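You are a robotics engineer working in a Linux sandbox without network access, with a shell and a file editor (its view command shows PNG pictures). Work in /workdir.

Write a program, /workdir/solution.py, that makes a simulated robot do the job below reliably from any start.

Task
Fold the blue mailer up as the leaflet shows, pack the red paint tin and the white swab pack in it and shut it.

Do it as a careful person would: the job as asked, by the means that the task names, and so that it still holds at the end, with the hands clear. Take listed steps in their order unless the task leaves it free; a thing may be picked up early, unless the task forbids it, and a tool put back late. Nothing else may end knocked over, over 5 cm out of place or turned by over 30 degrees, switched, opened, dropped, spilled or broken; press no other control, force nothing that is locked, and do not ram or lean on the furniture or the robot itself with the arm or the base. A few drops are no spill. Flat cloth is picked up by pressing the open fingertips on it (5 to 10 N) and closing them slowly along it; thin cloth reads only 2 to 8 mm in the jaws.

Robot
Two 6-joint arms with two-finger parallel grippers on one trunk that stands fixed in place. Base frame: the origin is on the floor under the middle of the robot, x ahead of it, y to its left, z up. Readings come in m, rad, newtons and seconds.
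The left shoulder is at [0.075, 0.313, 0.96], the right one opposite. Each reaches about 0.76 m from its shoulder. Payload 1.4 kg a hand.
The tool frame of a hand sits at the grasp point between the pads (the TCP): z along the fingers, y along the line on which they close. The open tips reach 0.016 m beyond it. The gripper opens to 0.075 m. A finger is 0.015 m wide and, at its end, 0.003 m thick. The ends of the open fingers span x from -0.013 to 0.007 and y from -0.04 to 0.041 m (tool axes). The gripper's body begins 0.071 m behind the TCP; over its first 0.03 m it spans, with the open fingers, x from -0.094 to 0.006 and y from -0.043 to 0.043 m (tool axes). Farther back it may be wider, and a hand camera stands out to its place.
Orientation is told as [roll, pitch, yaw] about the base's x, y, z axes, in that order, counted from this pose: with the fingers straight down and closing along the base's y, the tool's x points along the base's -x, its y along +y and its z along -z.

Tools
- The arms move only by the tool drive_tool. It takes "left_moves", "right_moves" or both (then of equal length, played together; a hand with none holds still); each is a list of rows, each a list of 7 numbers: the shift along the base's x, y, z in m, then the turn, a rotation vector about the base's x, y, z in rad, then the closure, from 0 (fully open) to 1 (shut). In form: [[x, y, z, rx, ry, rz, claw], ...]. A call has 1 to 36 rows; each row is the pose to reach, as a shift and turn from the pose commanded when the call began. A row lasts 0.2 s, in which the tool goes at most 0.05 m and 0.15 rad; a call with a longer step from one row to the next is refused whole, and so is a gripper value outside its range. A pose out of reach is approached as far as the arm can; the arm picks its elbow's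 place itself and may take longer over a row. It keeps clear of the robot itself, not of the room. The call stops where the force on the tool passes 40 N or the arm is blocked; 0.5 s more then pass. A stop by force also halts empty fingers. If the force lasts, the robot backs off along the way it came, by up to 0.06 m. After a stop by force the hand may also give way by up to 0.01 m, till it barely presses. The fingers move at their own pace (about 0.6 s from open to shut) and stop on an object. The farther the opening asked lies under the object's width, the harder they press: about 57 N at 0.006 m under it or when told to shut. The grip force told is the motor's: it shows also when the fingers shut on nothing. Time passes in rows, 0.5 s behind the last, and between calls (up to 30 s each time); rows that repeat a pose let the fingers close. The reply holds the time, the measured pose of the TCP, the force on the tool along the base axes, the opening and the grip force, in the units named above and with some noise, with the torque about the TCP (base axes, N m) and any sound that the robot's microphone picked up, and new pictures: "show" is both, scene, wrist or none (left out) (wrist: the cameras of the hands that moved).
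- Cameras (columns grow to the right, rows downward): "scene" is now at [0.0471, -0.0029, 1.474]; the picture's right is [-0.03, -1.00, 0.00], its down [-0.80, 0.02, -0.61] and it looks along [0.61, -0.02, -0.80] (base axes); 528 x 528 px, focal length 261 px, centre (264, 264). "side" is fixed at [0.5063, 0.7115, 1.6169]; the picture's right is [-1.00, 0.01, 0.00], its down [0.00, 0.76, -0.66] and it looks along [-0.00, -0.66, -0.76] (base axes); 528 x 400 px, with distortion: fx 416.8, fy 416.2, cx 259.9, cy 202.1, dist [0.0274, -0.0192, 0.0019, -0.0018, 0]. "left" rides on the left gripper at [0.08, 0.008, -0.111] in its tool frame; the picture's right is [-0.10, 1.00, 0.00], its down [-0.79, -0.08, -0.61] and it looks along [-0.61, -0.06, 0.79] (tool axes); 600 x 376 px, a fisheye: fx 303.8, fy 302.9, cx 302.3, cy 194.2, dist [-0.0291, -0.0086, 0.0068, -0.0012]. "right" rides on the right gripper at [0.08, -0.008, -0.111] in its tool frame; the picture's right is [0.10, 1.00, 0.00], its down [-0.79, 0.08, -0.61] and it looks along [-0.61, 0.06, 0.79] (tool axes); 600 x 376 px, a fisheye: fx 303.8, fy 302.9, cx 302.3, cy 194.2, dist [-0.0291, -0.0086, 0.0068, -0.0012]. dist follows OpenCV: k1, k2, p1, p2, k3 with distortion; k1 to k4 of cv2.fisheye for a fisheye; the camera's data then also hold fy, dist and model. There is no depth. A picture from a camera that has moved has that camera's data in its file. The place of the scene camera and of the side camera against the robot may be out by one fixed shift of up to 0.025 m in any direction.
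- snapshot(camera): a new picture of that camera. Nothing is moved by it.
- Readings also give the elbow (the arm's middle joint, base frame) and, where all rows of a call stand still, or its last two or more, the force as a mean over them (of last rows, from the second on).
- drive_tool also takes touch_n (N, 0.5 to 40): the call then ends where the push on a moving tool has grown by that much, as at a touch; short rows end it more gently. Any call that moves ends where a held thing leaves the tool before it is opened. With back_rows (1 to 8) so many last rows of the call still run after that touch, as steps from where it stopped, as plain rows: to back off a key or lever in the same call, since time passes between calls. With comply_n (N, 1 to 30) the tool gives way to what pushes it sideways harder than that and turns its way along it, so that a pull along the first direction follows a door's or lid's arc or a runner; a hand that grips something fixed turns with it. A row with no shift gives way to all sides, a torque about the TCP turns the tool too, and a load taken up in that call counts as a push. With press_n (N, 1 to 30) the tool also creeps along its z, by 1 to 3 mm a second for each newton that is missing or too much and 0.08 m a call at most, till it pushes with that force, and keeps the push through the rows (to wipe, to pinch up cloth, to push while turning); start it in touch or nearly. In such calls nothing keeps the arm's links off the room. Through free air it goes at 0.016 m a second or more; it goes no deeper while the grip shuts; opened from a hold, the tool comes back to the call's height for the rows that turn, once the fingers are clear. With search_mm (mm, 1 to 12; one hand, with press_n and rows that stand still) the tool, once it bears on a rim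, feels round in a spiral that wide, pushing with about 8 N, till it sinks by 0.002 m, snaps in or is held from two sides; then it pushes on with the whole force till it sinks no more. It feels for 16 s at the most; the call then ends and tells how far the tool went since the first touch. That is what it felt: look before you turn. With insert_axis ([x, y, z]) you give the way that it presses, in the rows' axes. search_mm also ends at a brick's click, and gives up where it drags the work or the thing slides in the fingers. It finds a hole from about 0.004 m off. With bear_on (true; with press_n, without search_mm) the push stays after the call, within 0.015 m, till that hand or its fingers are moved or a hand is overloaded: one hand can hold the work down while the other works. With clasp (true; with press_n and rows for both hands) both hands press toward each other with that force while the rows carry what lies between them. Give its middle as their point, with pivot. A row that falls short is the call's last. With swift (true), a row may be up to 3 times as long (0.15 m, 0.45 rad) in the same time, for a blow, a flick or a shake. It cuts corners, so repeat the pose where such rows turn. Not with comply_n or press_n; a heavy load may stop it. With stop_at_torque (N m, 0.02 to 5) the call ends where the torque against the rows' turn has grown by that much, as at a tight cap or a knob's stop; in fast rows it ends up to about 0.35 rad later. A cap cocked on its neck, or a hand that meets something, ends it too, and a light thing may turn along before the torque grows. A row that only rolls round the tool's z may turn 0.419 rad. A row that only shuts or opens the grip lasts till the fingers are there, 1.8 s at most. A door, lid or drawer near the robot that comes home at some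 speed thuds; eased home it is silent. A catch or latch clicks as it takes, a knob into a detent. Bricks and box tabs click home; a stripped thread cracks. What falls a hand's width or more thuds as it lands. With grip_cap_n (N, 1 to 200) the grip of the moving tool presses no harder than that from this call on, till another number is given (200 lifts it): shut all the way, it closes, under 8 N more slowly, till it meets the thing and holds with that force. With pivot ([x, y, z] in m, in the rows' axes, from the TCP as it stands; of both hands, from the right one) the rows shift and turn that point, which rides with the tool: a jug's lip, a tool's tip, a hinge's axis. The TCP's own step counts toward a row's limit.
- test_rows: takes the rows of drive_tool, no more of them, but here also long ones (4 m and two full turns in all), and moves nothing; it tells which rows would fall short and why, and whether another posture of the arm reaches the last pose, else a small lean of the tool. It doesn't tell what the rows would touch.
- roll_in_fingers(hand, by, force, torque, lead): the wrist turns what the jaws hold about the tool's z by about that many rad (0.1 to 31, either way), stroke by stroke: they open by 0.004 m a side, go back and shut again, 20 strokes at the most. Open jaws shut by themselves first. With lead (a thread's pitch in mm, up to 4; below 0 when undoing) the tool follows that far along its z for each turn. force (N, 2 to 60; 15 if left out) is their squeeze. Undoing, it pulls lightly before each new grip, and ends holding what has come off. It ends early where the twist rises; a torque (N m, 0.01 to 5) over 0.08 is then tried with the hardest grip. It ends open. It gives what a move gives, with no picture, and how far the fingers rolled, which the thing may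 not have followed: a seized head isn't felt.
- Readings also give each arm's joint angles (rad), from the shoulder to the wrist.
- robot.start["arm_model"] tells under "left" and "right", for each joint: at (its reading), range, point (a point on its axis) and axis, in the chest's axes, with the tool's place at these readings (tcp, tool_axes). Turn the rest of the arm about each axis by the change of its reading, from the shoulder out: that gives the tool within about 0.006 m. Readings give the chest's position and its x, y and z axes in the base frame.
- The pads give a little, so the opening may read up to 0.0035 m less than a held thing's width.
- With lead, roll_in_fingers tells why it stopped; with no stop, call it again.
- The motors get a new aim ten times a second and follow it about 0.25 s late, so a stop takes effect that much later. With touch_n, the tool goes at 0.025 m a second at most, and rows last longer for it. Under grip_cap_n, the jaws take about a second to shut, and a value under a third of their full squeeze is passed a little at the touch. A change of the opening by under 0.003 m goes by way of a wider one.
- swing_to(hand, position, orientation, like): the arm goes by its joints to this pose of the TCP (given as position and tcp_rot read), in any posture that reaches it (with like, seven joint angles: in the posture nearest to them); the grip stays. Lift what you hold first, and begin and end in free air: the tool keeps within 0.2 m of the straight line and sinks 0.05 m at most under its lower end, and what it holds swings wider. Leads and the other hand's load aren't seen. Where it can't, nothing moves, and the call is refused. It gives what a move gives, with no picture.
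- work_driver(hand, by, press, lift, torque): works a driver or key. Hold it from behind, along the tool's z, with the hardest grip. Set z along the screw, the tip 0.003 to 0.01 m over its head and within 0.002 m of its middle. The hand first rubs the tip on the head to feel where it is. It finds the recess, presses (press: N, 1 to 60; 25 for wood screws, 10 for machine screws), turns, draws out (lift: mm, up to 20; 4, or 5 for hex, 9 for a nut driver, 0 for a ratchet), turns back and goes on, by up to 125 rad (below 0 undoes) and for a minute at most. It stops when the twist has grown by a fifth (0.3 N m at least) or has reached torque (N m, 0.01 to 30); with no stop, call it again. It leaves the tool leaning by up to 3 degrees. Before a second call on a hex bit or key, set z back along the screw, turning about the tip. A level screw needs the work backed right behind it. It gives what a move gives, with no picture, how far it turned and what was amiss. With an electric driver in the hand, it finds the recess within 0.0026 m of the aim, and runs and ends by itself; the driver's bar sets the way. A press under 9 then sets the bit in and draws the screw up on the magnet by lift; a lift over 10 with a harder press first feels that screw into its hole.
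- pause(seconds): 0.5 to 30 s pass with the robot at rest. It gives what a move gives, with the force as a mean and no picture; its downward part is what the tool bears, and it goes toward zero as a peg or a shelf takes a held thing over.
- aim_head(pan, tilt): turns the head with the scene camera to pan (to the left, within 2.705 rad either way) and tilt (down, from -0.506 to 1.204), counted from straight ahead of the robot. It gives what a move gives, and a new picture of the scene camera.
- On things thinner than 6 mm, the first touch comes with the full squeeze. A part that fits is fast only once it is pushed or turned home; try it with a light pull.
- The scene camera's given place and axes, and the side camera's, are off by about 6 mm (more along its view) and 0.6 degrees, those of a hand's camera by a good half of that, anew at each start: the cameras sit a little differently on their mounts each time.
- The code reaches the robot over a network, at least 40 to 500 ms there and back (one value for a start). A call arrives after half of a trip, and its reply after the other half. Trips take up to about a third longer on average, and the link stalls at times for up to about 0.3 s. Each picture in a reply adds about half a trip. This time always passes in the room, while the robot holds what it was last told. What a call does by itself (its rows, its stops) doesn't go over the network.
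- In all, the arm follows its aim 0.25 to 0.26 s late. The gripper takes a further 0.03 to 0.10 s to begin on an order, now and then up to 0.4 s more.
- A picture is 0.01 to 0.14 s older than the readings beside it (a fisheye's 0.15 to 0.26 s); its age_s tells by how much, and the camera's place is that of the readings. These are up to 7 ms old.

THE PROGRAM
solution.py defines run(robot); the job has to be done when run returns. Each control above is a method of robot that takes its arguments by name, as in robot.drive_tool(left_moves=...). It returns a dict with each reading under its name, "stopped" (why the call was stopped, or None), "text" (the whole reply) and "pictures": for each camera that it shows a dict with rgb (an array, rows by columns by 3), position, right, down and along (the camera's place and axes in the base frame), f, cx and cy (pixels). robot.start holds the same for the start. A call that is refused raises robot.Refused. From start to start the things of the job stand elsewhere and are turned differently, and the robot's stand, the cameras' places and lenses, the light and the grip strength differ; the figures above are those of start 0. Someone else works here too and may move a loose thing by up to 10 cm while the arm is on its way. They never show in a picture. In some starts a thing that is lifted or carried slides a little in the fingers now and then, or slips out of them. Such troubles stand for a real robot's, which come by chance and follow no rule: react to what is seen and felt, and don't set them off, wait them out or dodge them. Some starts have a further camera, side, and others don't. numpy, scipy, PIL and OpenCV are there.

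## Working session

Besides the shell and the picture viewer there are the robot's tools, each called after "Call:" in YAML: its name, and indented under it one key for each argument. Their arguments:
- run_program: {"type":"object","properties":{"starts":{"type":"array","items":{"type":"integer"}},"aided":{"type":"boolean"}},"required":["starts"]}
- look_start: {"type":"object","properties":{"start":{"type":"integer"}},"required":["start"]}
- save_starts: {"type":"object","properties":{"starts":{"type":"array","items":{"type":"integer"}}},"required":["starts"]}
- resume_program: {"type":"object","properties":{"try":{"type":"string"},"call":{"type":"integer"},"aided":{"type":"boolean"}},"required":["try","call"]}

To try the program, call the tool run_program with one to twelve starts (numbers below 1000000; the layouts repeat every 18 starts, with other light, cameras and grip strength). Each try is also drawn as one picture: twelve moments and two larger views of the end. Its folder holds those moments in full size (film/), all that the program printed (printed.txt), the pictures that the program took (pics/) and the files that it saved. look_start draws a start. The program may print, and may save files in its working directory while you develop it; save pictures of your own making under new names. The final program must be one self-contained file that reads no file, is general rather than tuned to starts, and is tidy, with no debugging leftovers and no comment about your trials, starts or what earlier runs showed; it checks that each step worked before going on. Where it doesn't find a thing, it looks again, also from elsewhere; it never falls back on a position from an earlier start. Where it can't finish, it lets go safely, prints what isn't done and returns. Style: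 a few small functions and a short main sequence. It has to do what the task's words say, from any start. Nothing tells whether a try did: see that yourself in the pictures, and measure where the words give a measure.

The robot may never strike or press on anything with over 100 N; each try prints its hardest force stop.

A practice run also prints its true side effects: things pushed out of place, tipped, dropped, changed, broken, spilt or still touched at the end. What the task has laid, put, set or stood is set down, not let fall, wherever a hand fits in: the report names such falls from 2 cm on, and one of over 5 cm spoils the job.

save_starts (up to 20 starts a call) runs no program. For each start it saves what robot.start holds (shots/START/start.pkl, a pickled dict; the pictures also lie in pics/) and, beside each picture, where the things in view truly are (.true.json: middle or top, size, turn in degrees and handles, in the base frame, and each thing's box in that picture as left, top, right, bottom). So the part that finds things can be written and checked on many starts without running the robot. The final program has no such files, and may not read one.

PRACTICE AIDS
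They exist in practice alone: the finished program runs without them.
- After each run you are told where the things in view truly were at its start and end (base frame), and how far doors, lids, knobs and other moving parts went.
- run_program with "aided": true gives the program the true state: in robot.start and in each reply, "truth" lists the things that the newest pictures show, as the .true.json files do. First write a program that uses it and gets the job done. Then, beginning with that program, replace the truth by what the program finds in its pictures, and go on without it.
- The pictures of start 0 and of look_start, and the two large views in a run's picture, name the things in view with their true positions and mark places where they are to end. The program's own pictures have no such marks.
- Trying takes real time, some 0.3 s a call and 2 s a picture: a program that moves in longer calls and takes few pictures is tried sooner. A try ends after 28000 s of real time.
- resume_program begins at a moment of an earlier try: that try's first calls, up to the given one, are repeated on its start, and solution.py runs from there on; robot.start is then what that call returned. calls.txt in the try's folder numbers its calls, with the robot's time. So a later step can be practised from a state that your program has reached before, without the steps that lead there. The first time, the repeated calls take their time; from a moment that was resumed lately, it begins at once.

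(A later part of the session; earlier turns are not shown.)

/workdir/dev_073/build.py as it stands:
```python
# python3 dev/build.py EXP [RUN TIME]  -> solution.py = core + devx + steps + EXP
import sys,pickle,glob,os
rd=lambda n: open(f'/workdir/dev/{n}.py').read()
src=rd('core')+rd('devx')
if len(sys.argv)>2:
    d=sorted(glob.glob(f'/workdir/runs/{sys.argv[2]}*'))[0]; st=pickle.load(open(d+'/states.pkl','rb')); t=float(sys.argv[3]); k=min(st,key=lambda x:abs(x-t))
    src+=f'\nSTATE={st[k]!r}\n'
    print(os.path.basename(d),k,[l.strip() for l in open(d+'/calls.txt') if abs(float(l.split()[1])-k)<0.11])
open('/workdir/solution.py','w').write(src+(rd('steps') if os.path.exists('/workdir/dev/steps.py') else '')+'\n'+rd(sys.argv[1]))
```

```bash
cd /workdir; sed -n 325,445p dev/steps.py; cat dev/devx.py dev/build.py
```

```text
        worker.snap('scene')
    work(worker, name, [propping(*row, 66, 4.5) for row in (
        (91, 94, 187, 14, 50, 28, -50), (91, 97, 189, 10, 25, 28, -35), (91, 100, 192, 0, 0, 22, -15))], speed=9)
    track(worker)
    worker.snap('scene')


def turn_over(worker, name):
    """Stand the second side wall up and turn its inner half level."""
    work(worker, name, raise_path()[:-1] + [side_way(88, 0, -30, 1.5, -10, 66)], speed=12)
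    track(worker)
    worker.snap('scene')
    for part in (((10, 212), (25, 212), (40, 210), (55, 204)), ((70, 197), (85, 193), (100, 192))):
        work(worker, name, [side_way(91, top, top / 7 - 29, 4, 0, 66, along) for top, along in part], speed=6)
        track(worker)
    worker.snap('scene')


def lock_side(worker, name):
    """Squeeze the rolled side wall flat, then stroke its inner half down until both tabs click."""
    work(worker, name, [die(58, 56, 56, -10, (0, 0, -3)), die(62, 46, 44, -3, (2, 0, -2))], speed=6)
    worker.snap('scene')
    work(worker, name, [die(68, 32, 34, 0, (2, 0, -1)), die(76, 28, 26, 0, (1, 0, 0)), die(83, 27, 18, 0)], speed=6)
    clicks = 0
    for squeeze in (10, 13, 16) if worker.tip(name)[2] < 42 else ():
        work(worker, name, [die(94.5, 29, 0, 0)], hold=3, grip_cap_n=45)
        clicks += worker.reply['text'].count('click')
        worker.snap('scene')
        work(worker, name, [die(94.5, 29, 0, 0)] * 2 + [die(94.5, 14, 0, 0, (0, 0, -squeeze / 2))], speed=4, hold=1, grip_cap_n=squeeze)
        clicks += worker.reply['text'].count('click')
        worker.snap('scene')
        work(worker, name, [die(94.5, 22, 0, 0), die(85, 24, 18, 0)], speed=4, hold=2)
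        if clicks >= 2:
            break
    work(worker, name, [die(80, 30, 30, 0), die(80, 90, 30, 0), ASIDE], speed=(8, 20, 30), hold=1, grip_cap_n=200)
    return clicks >= 2


def open_wing(worker, name):
    """Push the raised wing of the lid back, out of the side wall's way."""
    first = max(45, worker.belief.angles()[name + ' wing'] + 20)
    path = [against('right wing', 132, 190, {'back': 83, 'right wing': angle}, tool(60, 30, -35), face=-1) for angle in (first, 20, -18)]
    go(worker, name, [path[0].moved(60, -40, 0), path[0].moved(0, -15, 0), *path, path[0], path[0].moved(60, -40, 0)], speed=(30, 20, 10))
    worker.belief.expect(name + ' wing', 12, 5)


def lift_lid(worker):
    """With a fingertip under the raised wing and then under the lid, bend the back wall up."""
    first = Way((150, 190, 3), tool(0, 20, -55), at=(6, -3, 16))
    worker.move(speed=(30, 10, 4), left=press((-25, -10), tool(-90, 10, 5), 20),
                right=[first.moved(6, 0, 40), first.moved(2, 0, 7), first])
    worker.move(speed=6, right=[first.moved(-40, 0, 0), first.moved(-78, 0, 1, force=(-2, 0, 1))])
    worker.move(speed=12, right=lid_path(range(20, 101, 10)))
    worker.snap('scene')
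    worker.move(speed=15, right=unloaded(lid_path(range(90, 20, -10))))
    worker.move(left=unpress(worker, 'left'))


def overbend_back_wall(worker):
    """Carry the lid on until the ears bear on the side panels, so that the back wall stays as steep as it can."""
    worker.move(speed=(30, 30, 10, 4), left=press((-152, 20), tool(0, 0, 38), 22))
    worker.move(speed=12, right=lid_path([*range(40, 141, 10), 146]))
    worker.snap('scene')
    path = unloaded(lid_path(range(130, 40, -10)))
    worker.move(speed=15, right=path)
    worker.move(right=[path[-1].moved(120, 10, 20), ASIDE], left=unpress(worker, 'left') + sided('left', [ASIDE]), hold=1)


def topple(worker, name):
    """The other hand lays the lid back, so that the base rears up and this one can get at the front wall."""
    other = OTHER[name]
    worker.move(speed=(30, 15, 12), **{other: sided(name, topple_path()), name: sided(name, [Way((215, -40, 190), tool(70, 20, -25), OPEN)])})
    worker.move(**{other: unpress(worker, other) + sided(other, [Way((220, 110, 150), tool(60, 20, -20))])}, hold=1)


def stand_front_wall(worker, name):
    """Take the front wall of the toppled mailer and lay the base down under it."""
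    belief = worker.belief
    base = belief.angles()['base']
    hand = grasp_front(max(base, 58), 0).hand
    above, astride = (grasp_front(base, 0, OPEN, depth).but(hand=hand) for depth in (-30, 22))
    go(worker, name, [above, astride], speed=(30, 15))
    go(worker, name, [astride.but(gap=0)], hold=2)
    if not pinches(worker, name):
        go(worker, name, [astride, above])
        raise Mishap('the front wall is not in the fingers')
    go(worker, name, [grasp_front(tipped, front, press=2) for tipped, front in (
        (base - 8, 18), (base - 17, 37), (base - 26, 54), (20, 75), (10, 90), (0, 105), (0, 88))], speed=12)
    belief.expect('base', 0, 0.05)
    belief.expect('front', 88, 3)
    anchor(worker, name)


def straighten_back_wall(worker, name):
    """Push the back wall, which the folding has opened, upright again by the lid's flat wing."""
    path = [nudge(slope) for slope in (60, 75, 85, 95)]
    go(worker, name, unloaded([path[0].moved(90, 0, 30), path[0].moved(50, 10, 15)]) + path, speed=(30, 20, 20, 12))
    worker.snap('scene')
    go(worker, name, unloaded([path[1], path[0].moved(110, 0, 30)]), speed=(12, 20))


def prebend_side(worker, name):
    """With a fingertip under the side wall: bend it up once, so that it stays raised, and come back under it."""
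    path = raise_path()
    low = path[0].moved(40, 0, 0)
    work(worker, name, path, speed=12)
    work(worker, name, unloaded(path[-2::-1] + [low, low.moved(0, 20, 70)]), speed=15)
    worker.belief.expect(name + ' outer', 41, 5)
    straighten_back_wall(worker, name)
    go(worker, name, unloaded([low.moved(0, 20, 70), UNDER.moved(35, -5, 5), UNDER.moved(0, 0, 2)]), speed=(30, 20, 12))


def anchor(worker, name):
    """Note how the front wall sits in the hand that pinches it."""
    rot, shift = panel_frames(worker.belief.angles())['front']
    hand = worker.belief.frame()[1].T @ worker.arms[name].pose()[1]
    worker.holder, worker.pinch = name, Way((worker.tip(name) - shift) @ rot, rot.T @ hand)


def holding(worker, base=0, front=86, force=(0, 0, -7)):
    """Path point at which the holding hand keeps the base and the front wall at these angles."""


# ---------------------------------------------------------------- dev hooks
import pickle, time
cv2.setNumThreads(1); T0 = time.time()
np.set_printoptions(precision=1, suppress=True, linewidth=200)
_Worker = Worker
class Worker(_Worker):
    def __init__(s, robot):
        s.out = open('out.txt', 'w'); s.states = {}; s.pics = []; s.t = robot.start['time']; s.dry = 'DRY' in globals(); s.tr = {}; s.misses = {}
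        if 'STATE' in globals():
            s.robot = robot; d = pickle.loads(STATE); s.arms = {}; s.belief = Belief(); n = len(d['B'][0]); s.belief.mean[:n], s.belief.cov[:n, :n] = d['B']
            for h in HANDS: s.arms[h] = Arm.__new__(Arm); s.arms[h].__dict__.update(d[h])
            s.place, s.placed, s.reply = (380, 0), True, robot.start; s.__dict__.update(d.get('extra', {}))
            if hasattr(s, 'pinch_'): s.pinch = Way(**s.pinch_)
        else: _Worker.__init__(s, robot)
        s.truth(robot.start)
        if not hasattr(s, 'holder'): s.holder = None
        if s.dry:
          for t in DRY_TRUTH: s.tr.setdefault(t['name'], t)
          SPOTS.update({k: (np.array(s.tr[n]['centre']) * 1000, s.tr[n]['yaw']) for k, n in (('tin', 'red paint tin'), ('swab pack', 'white swab pack'))})
    def p(s, *a): print(*a, file=s.out, flush=True)
    def truth(s, r):
        t = r.get('truth') or []
        s.seen = {x['name']: x for x in (t['things'] if isinstance(t, dict) else t)}; s.tr.update(s.seen)
    def save(s):
        if s.dry: return
        ex = {k: v for k, v in s.__dict__.items() if k in ('memo','holder','place','placed')}
        if getattr(s, 'pinch', None): ex['pinch_'] = vars(s.pinch)
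        s.states[round(s.t, 1)] = pickle.dumps(dict(B=(s.belief.mean, s.belief.cov), extra=ex, **{h: s.arms[h].__dict__ for h in HANDS}))
        if not s.__dict__.get('sf'): s.sf = open('states.pkl', 'wb')
        pickle.dump({round(s.t, 1): s.states.pop(round(s.t, 1))}, s.sf); s.sf.flush()
    def note_miss(s, name, miss):
        if miss > 1: s.misses[name] = max(s.misses.get(name, 0), miss)
    def send(s, rows, options):
        try: done = _Worker.send(s, rows, options); err = None
        except Trouble as e: err = e
        r = s.reply; s.t = r['time']; fr = s.frame()[1]
        f = lambda v: ','.join('%.0f' % x for x in v).replace('-0', '0'); line = f't={s.t:.1f}/{time.time() - T0:.0f}'
        for h in rows[0]:
            w = s.here(h); a = s.arms[h]; held = h == getattr(s, 'holder', None) and len(rows[0]) > 1
            line += f" {h[0].upper()}" + ('' if held else f" {f(s.tip(h, w.at))}") + f" e {f(s.tip(h, w.at) - w.place)}" + ('' if held else f" F {f(-np.array(r[h + '_contact_force']) @ fr)} w{a.width:.0f}") + (' MISS %.0f' % s.misses.pop(h) if h in s.misses else '')
        s.p(line)
        extra = [l[:230] for l in r['text'].split('\n') if l and not l.startswith(('left_', 'right_', 'time', 'chest', 'head', 'stops so far', 'left joints', 'right joints', 'stopped in'))]
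        if extra or r['stopped']: s.p('   >>', (r['stopped'] or '')[:200], extra)
        s.save()
        if err: raise err
        if time.time() > globals().get('GUARD', 1e12): raise Trouble('wall clock')
        return done
    def picture(s, name):
        if s.dry: return None
        r = s.robot.snapshot(camera=name); s.truth(r); s.last_pic = p = Picture(name, r['pictures'][name], s.arms.get(name))
        s.pics.append(p); s.allseen.update(s.seen); return p
    allseen = {}; oldT = {}
    def note_fit(s, support, agreement): s.fits.append('%s%.2f' % (str(support).replace(' ', ''), agreement))
    def angles_true(s):
        d = {n[12:].replace(' wall', '').replace(' lid wing', ' wing').replace(' flap', ''): t['now'] for n, t in s.allseen.items() if 'now' in t}
        if 'blue mailer' in s.allseen: d['base'] = s.allseen['blue mailer'].get('tilt', 0)
        return d
    def look(s, *cams, **kw):
        if s.dry: s.pictures = []; return True
        s.allseen = {}; s.pics = []; s.fits = []; before = (s.belief.mean.copy(), s.belief.cov.copy())
        sup = _Worker.look(s, *cams, **kw); m = s.allseen.get('blue mailer', {}); T = s.angles_true(); A = s.belief.angles()
        s.p('LOOK %.0f' % s.t, ''.join(c[0] for c in cams), *s.fits, s.belief.mean[Belief.POSE[[0, 1, 3]]].round(), 'T', *[round(x * 1000) for x in m.get('centre', [])[:2]], m.get('yaw'), ' '.join(f"{''.join(x[0] for x in k.split()) if ' ' in k else k}={A[k]:.0f}/{T[k]:.0f}" for k in CREASES if k in T and (abs(A[k] - T[k]) > 4 or abs(T[k] - s.oldT.get(k, 0)) > 2))); s.oldT.update(T)
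        s.n = getattr(s, 'n', 0) + 1
        pickle.dump(dict(before=before, after=s.belief.mean, T=T, m=m, kw=kw, pics=[(p.name, p.data, dict(p.arm.__dict__) if p.arm else None) for p in s.pics]), open(f'look{s.t:06.1f}_{s.n}.pkl', 'wb'))
        s.save(); return sup
    def snap(s, *cams):
        if s.dry: return
        s.allseen = {}
        for c in cams: s.truth(s.robot.snapshot(camera=c)); s.allseen.update(s.seen)
        m = s.allseen.get('blue mailer', {})
        T = s.angles_true(); old = s.oldT; new = {k: v for k, v in sorted(T.items()) if abs(v - old.get(k, 0)) > 2}; old.update(new)
        s.p('SNAP %.0f' % s.t, *[round(x * 1000) for x in m.get('centre', [])[:2]], m.get('yaw'), ' '.join(f"{''.join(x[0] for x in k.split()) if ' ' in k else k}={v:.0f}" for k, v in new.items()))
_find_blank = find_blank
def find_blank(w):
    if w.dry:
        m = w.tr['blue mailer']; w.belief.mean[Belief.POSE] = m['centre'][0] * 1000, m['centre'][1] * 1000, 740, m['yaw']; return True
    ok = _find_blank(w); m = w.tr.get('blue mailer', {}); w.p('FIND', ok, w.belief.mean[Belief.POSE], m.get('centre'), m.get('yaw')); return ok

if 'DRY' in globals(): Belief.fit_mount = lambda *a: None
HINT = {}
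def hint(way, **angles):
    HINT[tuple(np.round(np.abs(way.place), 3))] = {k.replace('_', ' '): v for k, v in angles.items()}; return way

if 'DRY' in globals():
    SPOTS = {}
    def find_item(worker, picture, item, height=0):
        o, f = worker.frame(); p, yaw = SPOTS[item]; q = (p - o) @ f
        return q[0], q[1], yaw - np.degrees(np.arctan2(f[1, 0], f[0, 0]))

FIRST, LAST = int(globals().get('FIRST', 0)), int(globals().get('LAST', 9))
# python3 dev/build.py EXP [RUN TIME] [GUARD=minutes] [FIRST=n] [LAST=n] -> solution.py = core + devx + steps + EXP
import sys,pickle,glob,os,time
rd=lambda n: open(f'/workdir/dev/{n}.py').read()
opt=dict(a.split('=') for a in sys.argv[1:] if '=' in a); args=[a for a in sys.argv[1:] if '=' not in a]
src=rd('core')+rd('devx')
if len(args)>1:
    d=sorted(glob.glob(f'/workdir/runs/{args[1]}*'))[0]; st={}; f=open(d+'/states.pkl','rb')
    try:
        while 1: st.update(pickle.load(f))
    except EOFError: pass
    t=float(args[2]); k=min(st,key=lambda x:abs(x-t))
    src+=f'\nSTATE={st[k]!r}\n'
    print(os.path.basename(d),k,[l.strip() for l in open(d+'/calls.txt') if abs(float(l.split()[1])-k)<0.11])
for k,v in opt.items(): src+=f"\n{k} = {time.time()+60*float(v) if k=='GUARD' else v}\n"
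open('/workdir/solution.py','w').write(src+rd('steps')+'\n'+'\n'.join(rd(n) for n in args[0].split('+')))
```

```bash
cd /workdir; sed -n 1,345p dev/core.py
```

```text
import copy
import re

import cv2
import numpy as np
from scipy.ndimage import map_coordinates
from scipy.spatial.transform import Rotation

HANDS = ('left', 'right')
SIDE = {'left': -1, 'right': 1}
DOWN = np.diag([-1.0, 1.0, -1.0])
UP = np.array([0.0, 0.0, 1.0])
TIP = (0, 0, 16)
OPEN = 75.0
APEX_X, APEX_Y = 5.0, 2.0


class Trouble(Exception):
    """A step of the job could not be done."""


class Mishap(Trouble):
    """A try has gone wrong; it can be made again."""


# ---------------------------------------------------------------- geometry

def cross(a, b):
    a, b = np.asarray(a, float), np.asarray(b, float)
    return a[..., [1, 2, 0]] * b[..., [2, 0, 1]] - a[..., [2, 0, 1]] * b[..., [1, 2, 0]]


def turn(degrees):
    """Rotation matrix of a rotation vector given in degrees."""
    return cv2.Rodrigues(np.radians(np.array(degrees, float)))[0]


def turn_of(matrix):
    return np.degrees(Rotation.from_matrix(matrix).as_rotvec())


def tool(yaw=0, pitch=0, tilt=0):
    """Hand orientation in the mailer's frame. At zero the fingers point down and close along u,
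    with the camera in front. pitch swings the fingertips toward +v, tilt toward +u."""
    return turn([0, -tilt, 0]) @ turn([pitch, 0, 0]) @ turn([0, 0, 90 + yaw]) @ DOWN


class Way:
    """A point of a path: the point `at` of the tool goes to `place` and presses there with `force`."""

    def __init__(self, place, hand, gap=0, force=(0, 0, 0), at=TIP):
        self.place, self.force, self.at = (np.array(vector, float) for vector in (place, force, at))
        self.hand, self.gap = hand, gap

    def but(self, **changes):
        return Way(**{**vars(self), **changes})

    def moved(self, *shift, **changes):
        return self.but(place=self.place + shift, **changes)


# ---------------------------------------------------------------- arms

class Arm:
    """Kinematics of one arm, with a model of its soft, sticky and slightly bent joints."""
    JOINTS = [0, 1, 3, 4, 5, 6]
    STIFFNESS = np.radians([65, 65, 65, 15, 10, 10])        # N m per degree
    FRICTION = np.array([0.22, 0.68, 0.5, 0.45, 0.5, 0.42])  # degrees of lag
    FLEX = np.array([0.08, 0.09, 0.04, 0.3, 0.2, 0.2])      # degrees per N m, not in the readings

    def __init__(self, name, start):
        model, chest = start['arm_model'][name], np.array(start['chest position']) * 1000
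        self.name = name
        self.zero = np.degrees(model['at'])[self.JOINTS]
        self.range = np.degrees(model['range'])[self.JOINTS]
        self.points = np.array(model['point'])[self.JOINTS] * 1000 + chest
        self.axes = np.array(model['axis'])[self.JOINTS]
        self.axes /= np.linalg.norm(self.axes, axis=1)[:, None]
        self.tcp = np.array(model['tcp']) * 1000 + chest
        self.frame = Rotation.from_matrix(np.array(model['tool_axes']).T).as_matrix()
        self.offset = np.zeros(6)
        self.gap = min(OPEN, start[name + '_width'] * 1000)
        self.read(start)
        self.relax()

    def read(self, reply):
        self.reading = np.degrees(reply[self.name + '_joint angles'])[self.JOINTS]
        self.read_pose = (np.array(reply[self.name + '_position']) * 1000,
                          Rotation.from_euler('xyz', reply[self.name + '_tcp_rot']).as_matrix() @ DOWN)
        self.width = reply[self.name + '_width'] * 1000

    def relax(self):
        """The robot has set its aim to where the hand stands."""
        self.aim, self.goal = self.read_pose, self.reading
        self.slack, self.force, self.at = np.zeros(6), np.zeros(3), np.array(TIP, float)

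    def forward(self, q):
        rot, shift, points, axes = np.eye(3), np.zeros(3), [], []
        for axis, point, angle in zip(self.axes, self.points, q - self.zero):
            points.append(rot @ point + shift)
            axes.append(rot @ axis)
            step = turn(axis * angle)
            shift, rot = shift + rot @ (point - step @ point), rot @ step
        return rot @ self.tcp + shift, rot @ self.frame, np.array(points), np.array(axes)

    def inverse(self, place, hand, q):
        """True joint angles for a pose of the TCP, and by how much it is missed.
        The elbow stays bent, because the stretched arm shakes. At a joint's limit the place counts most."""
        low, high = (self.range + [3, -3]).T + self.offset
        low[2] = 45
        free = np.ones(6, bool)
        for _ in range(40):
            p, rot, points, axes = self.forward(q)
            lever = 200 if free.all() else 40
            miss = np.r_[place - p, lever * np.radians(turn_of(hand @ rot.T))]
            jac = np.vstack([cross(axes, p - points).T, lever * axes.T]) * free
            step = np.degrees(np.linalg.solve(jac.T @ jac + 10 * np.eye(6), jac.T @ miss))
            if np.abs(step).max() < 0.003:
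                break
            blocked = ((q <= low) & (step < 0)) | ((q >= high) & (step > 0))
            free &= ~blocked
            if not blocked.any():
                q = np.clip(q + step * min(1, 20 / np.abs(step).max()), low, high)
        return q, np.linalg.norm(miss)

    def torques(self, q, force, at):
        """Joint torques that the arm's weight brings and that a force at the tool needs."""
        p, rot, points, axes = self.forward(q)
        weight = np.zeros(6)
        for mass, centre, n in ((1.0, points[1:3].mean(0), 2), (1.0, points[2:4].mean(0), 3), (0.35, points[3], 3),
                                (0.35, points[4:].mean(0), 4), (0.8, p + rot @ [-30, 0, -90], 6)):
            weight[:n] -= 9.81 * mass * cross(axes[:n], centre - points[:n])[:, 2]
        return weight / 1000, cross(axes, p + rot @ at - points) @ force / 1000

    def bent(self, q):
        """True joint angles, but for the fixed offsets."""
        weight, push = self.torques(q, self.force, self.at)
        return q + self.FLEX * (weight - push)

    def pose(self, q=None):
        """True pose of the TCP."""
        return self.forward(self.bent(self.reading if q is None else q) + self.offset)[:2]

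    def step(self, place, hand, force, at):
        """Next aim that brings the tool's point `at` truly to `place`, pressing with `force`."""
        q, miss = self.inverse(place - hand @ at, hand, self.bent(self.goal) + self.offset)
        weight, push = self.torques(q, force, at)
        goal = q - self.offset - self.FLEX * (weight - push)
        self.slack = np.clip(self.slack + (goal - self.goal) / 0.15, -1, 1)
        self.goal, self.force, self.at = goal, force, at
        aim = goal + push / self.STIFFNESS + self.FRICTION * self.slack
        return self.forward(np.clip(aim, self.range[:, 0] + 0.5, self.range[:, 1] - 0.5))[:2], miss


# ---------------------------------------------------------------- the mailer

def panels():
    """name: (parent, outward direction, distance of the crease, outline), as the blank lies flat."""
    def both(half):
        return half + [(-u, v) for u, v in half[::-1]]

    table = {
        'base': (None, None, 0, both([(98, -59), (98, 59)])),
        'front': ('base', (0, -1), 59, both([(95, -59), (95, -123), (10.5, -123), (7.5, -115.5), (0.1, -112.5)])),
        'back': ('base', (0, 1), 59, both([(95, 59), (95, 124)])),
        'lid': ('back', (0, 1), 124, both([(87, 124), (87, 239)])),
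        'tuck': ('lid', (0, 1), 239, both([(82, 239), (82, 280), (77, 291), (66, 296)]))}
    ear = [(95, 62.5), (145, 62.5), (148, 65.5), (148, 108), (124, 119.5), (95, 120.5)]
    wing = [(87, 125), (105, 131.5), (118, 143), (130, 158), (142, 177), (142, 215), (87, 231)]
    for hand, s in SIDE.items():
        for name, parent, crease, outline in (
                ('front ear', 'front', 95, [(u, -v) for u, v in ear]),
                ('back ear', 'back', 95, ear),
                ('wing', 'lid', 87, wing),
                ('outer', 'base', 98, [(98, -60), (163.3, -60), (163.3, 60), (98, 60)]),
                ('top', hand + ' outer', 163.3, [(163.3, -56.5), (170, -56.5), (170, 56.5), (163.3, 56.5)]),
                ('inner', hand + ' top', 170, [(170, -56.5), (233, -53.5), (233, 53.5), (170, 56.5)])):
            table[f'{hand} {name}'] = (parent, (s, 0), crease, [(s * u, v) for u, v in outline])
    return table


def outline_points(outline, spacing=5):
    """Points along an outline, the outward normal at each, and which of them are corners."""
    corners = np.array(outline, float)
    sense = np.sign(cv2.contourArea(corners.astype(np.float32), True))
    points, normals, is_corner = [], [], []
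    for a, b in zip(corners, np.roll(corners, -1, 0)):
        length = np.linalg.norm(b - a)
        count = max(1, round(length / spacing))
        for k in range(count):
            points.append([*(a + (b - a) * k / count), 0])
            normals.append([sense * (b - a)[1] / length, -sense * (b - a)[0] / length, 0])
            is_corner.append(k == 0)
    return np.array(points), np.array(normals), np.array(is_corner)


PANELS = panels()
CREASES = [*list(PANELS)[1:], 'base']
OUTLINES = [outline_points(panel[3]) for panel in PANELS.values()]
CORNER = np.concatenate([outline[2] for outline in OUTLINES])
CUTS = np.cumsum([len(outline[0]) for outline in OUTLINES])[:-1]


def panel_frames(angles):
    """For each panel, the rotation and shift from the flat blank to the folded mailer.
    The angle of the base tells how far the whole is tipped back on the foot of its back wall."""
    tipped, foot = turn([-angles.get('base', 0), 0, 0]), np.array([0, 59, 0])
    frames = {'base': (tipped, 1.5 * UP + foot - tipped @ foot)}
    for name in CREASES[:-1]:
        parent, (du, dv), crease, _ = PANELS[name]
        angle = angles.get(name, 0)
        rot, shift = frames[parent]
        fold, pivot = turn([dv * angle, -du * angle, 0]), crease * np.array([du, dv, 0])
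        frames[name] = rot @ fold, shift + rot @ (pivot - fold @ pivot)
    return frames


# ---------------------------------------------------------------- pictures

class Picture:
    """A camera picture, sorted into the mailer's blue, bright background and the rest."""

    def __init__(self, name, data, arm=None):
        self.name, self.data, self.arm = name, data, arm
        self.place = np.array(data['position']) * 1000
        self.axes = np.array([data['right'], data['down'], data['along']], float)
        rgb = data['rgb'].astype(np.float32)
        self.chroma = np.maximum(rgb[..., 2] - rgb[..., 0], -30)
        tint, light = (rgb[..., 2] - rgb[..., 0]) / (rgb.sum(2) + 30), rgb.sum(2)
        self.clear = np.ones(light.shape, np.uint8)
        self.dark = (tint < 0.06) & (light < 0.55 * np.percentile(light, 85))
        if arm:
            self.joints, self.width = arm.bent(arm.reading), arm.width
            self.read_pose, self.model_pose = arm.read_pose, arm.forward(arm.reading)[:2]
            self.hide_fingers()
        self.blue = ((tint > 0.09) * self.clear).astype(np.float32)
        self.ground = ((tint < 0.01) * (light > 0.4 * np.percentile(light, 80)) * self.clear).astype(np.float32)
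        _, labels, stats, _ = cv2.connectedComponentsWithStats(self.ground.astype(np.uint8))
        self.vote = (self.blue - self.ground * (stats[labels, cv2.CC_STAT_AREA] > 0.015 * light.size))[::2, ::2]

    def hide_fingers(self):
        place, hand = self.read_pose
        sections = ((16, -9, 3), (-12, -30, 9), (-37, -55, 20), (-55, -94, 28), (-80, -94, 28))
        parts = [[(x, s * (self.width / 2 + y), z) for z, back, thick in sections for x in (6, back)
                  for y in (0, thick)] for s in (-1, 1)]
        parts.append([(x, y, z) for x in (10, -94) for y in np.linspace(-58, 58, 7) for z in (-66, -105)])
        for part in parts:
            pixels = self.project(np.array(part) @ hand.T + place, self.place, self.axes)
            cv2.fillConvexPoly(self.clear, cv2.convexHull(pixels.astype(np.int32)), 0)
        self.clear = cv2.erode(self.clear, np.ones((21, 21), np.uint8))

    def fingertips(self, errors):
        """Pixels of the two fingertips, given the errors of the camera's mount."""
        place, hand = self.read_pose
        tips = np.array([(APEX_X, s * (self.width / 2 + APEX_Y), 16) for s in (-1, 1)]) @ hand.T + place
        return self.project(tips, self.place + hand @ errors[3:6], self.axes @ turn(hand @ errors[:3]).T)

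    def find_fingertips(self):
        """Pixels at which the two dark fingers end."""
        solid = cv2.morphologyEx(self.dark.astype(np.uint8), cv2.MORPH_OPEN, np.ones((3, 3), np.uint8))
        found = []
        for column, row in self.fingertips(np.zeros(6)).astype(int):
            labels = cv2.connectedComponents(solid[row - 35:row + 45, column - 40:column + 40])[1]
            rows, columns = np.nonzero(labels == np.bincount(labels[-1], minlength=2)[1:].argmax() + 1)
            top = rows <= rows.min() + 2 if len(rows) else []
            found.append((columns[top].mean() + column - 40, rows.min() + row - 35) if len(rows) else (np.nan,) * 2)
        return np.array(found)

    def camera(self, errors):
        """True place and axes of the camera, given the errors of its mount and of its arm's joints."""
        if not self.arm:
            return self.place + errors[3:6], self.axes @ turn(errors[:3]).T
        (p0, r0), (p1, r1) = self.model_pose, self.arm.forward(self.joints + errors[6:12])[:2]
        place, hand = self.read_pose
        swing = r1 @ r0.T
        return (place + p1 - p0 + swing @ (self.place - place + hand @ errors[3:6]),
                self.axes @ (swing @ turn(hand @ errors[:3])).T)

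    def project(self, points, place, axes):
        data = self.data
        x, y, z = np.moveaxis((points - place) @ axes.T, -1, 0)
        if data.get('model') == 'fisheye':
            radius = np.hypot(x, y) + 1e-9
            angle = np.arctan2(radius, z)
            scale = angle * np.polyval([*data['dist'][::-1], 1], np.minimum(angle, 1.3) ** 2) / radius
        else:
            scale = 1 / np.maximum(z, 1)
        return np.stack([data['cx'] + data['f'] * x * scale, data['cy'] + data.get('fy', data['f']) * y * scale], -1)

    def cover(self, pixels, scale=1.0):
        """Mask of the mailer's panels, whose outline points lie at these pixels."""
        mask = np.zeros(np.ceil(np.array(self.blue.shape) * scale).astype(int), np.uint8)
        for outline in np.split(np.clip(pixels * scale * 8, -3e4, 3e4).astype(np.int32), CUTS):
            cv2.fillPoly(mask, [outline], 1, shift=3)
        return mask

    def find_edges(self, pixels, normals, reach):
        """Along each normal, the distance to where blue gives way to background, and whether it does."""
        span = np.arange(-reach.max() - 4, reach.max() + 4, 0.5)
        where = pixels[:, None] + span[:, None] * normals[:, None]
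        chroma, blue, ground = (map_coordinates(layer, [where[..., 1], where[..., 0]], order=1)
                                for layer in (self.chroma, self.blue, self.ground))
        fall = (chroma[:, 6:-10] - chroma[:, 10:-6]) * (blue[:, 3:-13] > 0.5)
        fall *= (np.maximum(ground[:, 13:-3], ground[:, 16:]) > 0.5) * (np.abs(span[8:-8]) <= reach[:, None])
        best = (fall / (1 + (span[8:-8] / reach[:, None]) ** 2)).argmax(1)
        return span[8:-8][best], fall.max(1) > 5


class Belief:
    """Kalman estimate of the arms' and cameras' errors, the mailer's pose and its crease angles."""
    CAMERA = {'left': np.arange(12), 'right': np.arange(12, 24), 'scene': np.arange(24, 30)}
    SHAKE, TRUNK, POSE = np.arange(30, 36), np.arange(36, 42), np.arange(42, 46)
    BLEED = {'left': 46, 'right': 47, 'scene': 48}
    ANGLES = np.arange(49, 49 + len(CREASES))

    def __init__(self):
        hand = [0.3] * 3 + [3, 3, 5] + [2, 1, 1, 3, 2, 2.5]
        scene, trunk = [0.7] * 3 + [14] * 3, [0.5, 0.7, 3, 4, 4, 4]
        spread = hand * 2 + scene + [0] * 6 + trunk + [0, 0, 20, 0] + [0.15, 0.15, 0.3] + [0.05] * len(CREASES)
        self.mean, self.cov = np.zeros(len(spread)), np.diag(np.square(spread))
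        self.mean[self.POSE] = 400, 0, 740, -90
        self.mean[list(self.BLEED.values())] = 0.1, 0.1, 1.2
        self.mean[self.TRUNK[1]] = 0.7
        self.random = np.random.default_rng(0)

    def angles(self, x=None):
        return dict(zip(CREASES, (self.mean if x is None else x)[self.ANGLES]))

    def from_room(self, place, axes, x):
        """A pose in the room, in the frame that the arms stand in."""
        swing, chest = turn(x[self.TRUNK[:3]]), 960 * UP
        return swing @ (place - chest) + chest + x[self.TRUNK[3:]], swing @ axes

    def frame(self, x=None):
        """Origin and axes of the mailer: u to its right, v toward its lid, w up."""
        x = self.mean if x is None else x
        return self.from_room(x[self.POSE[:3]], turn(x[self.POSE[3]] * UP), x)

    def reset(self, index, value, spread):
        self.cov[index, :] = self.cov[:, index] = 0
        self.mean[index], self.cov[index, index] = value, np.square(spread)

    def expect(self, crease, angle, spread):
        self.reset(self.ANGLES[CREASES.index(crease)], angle, spread)
```

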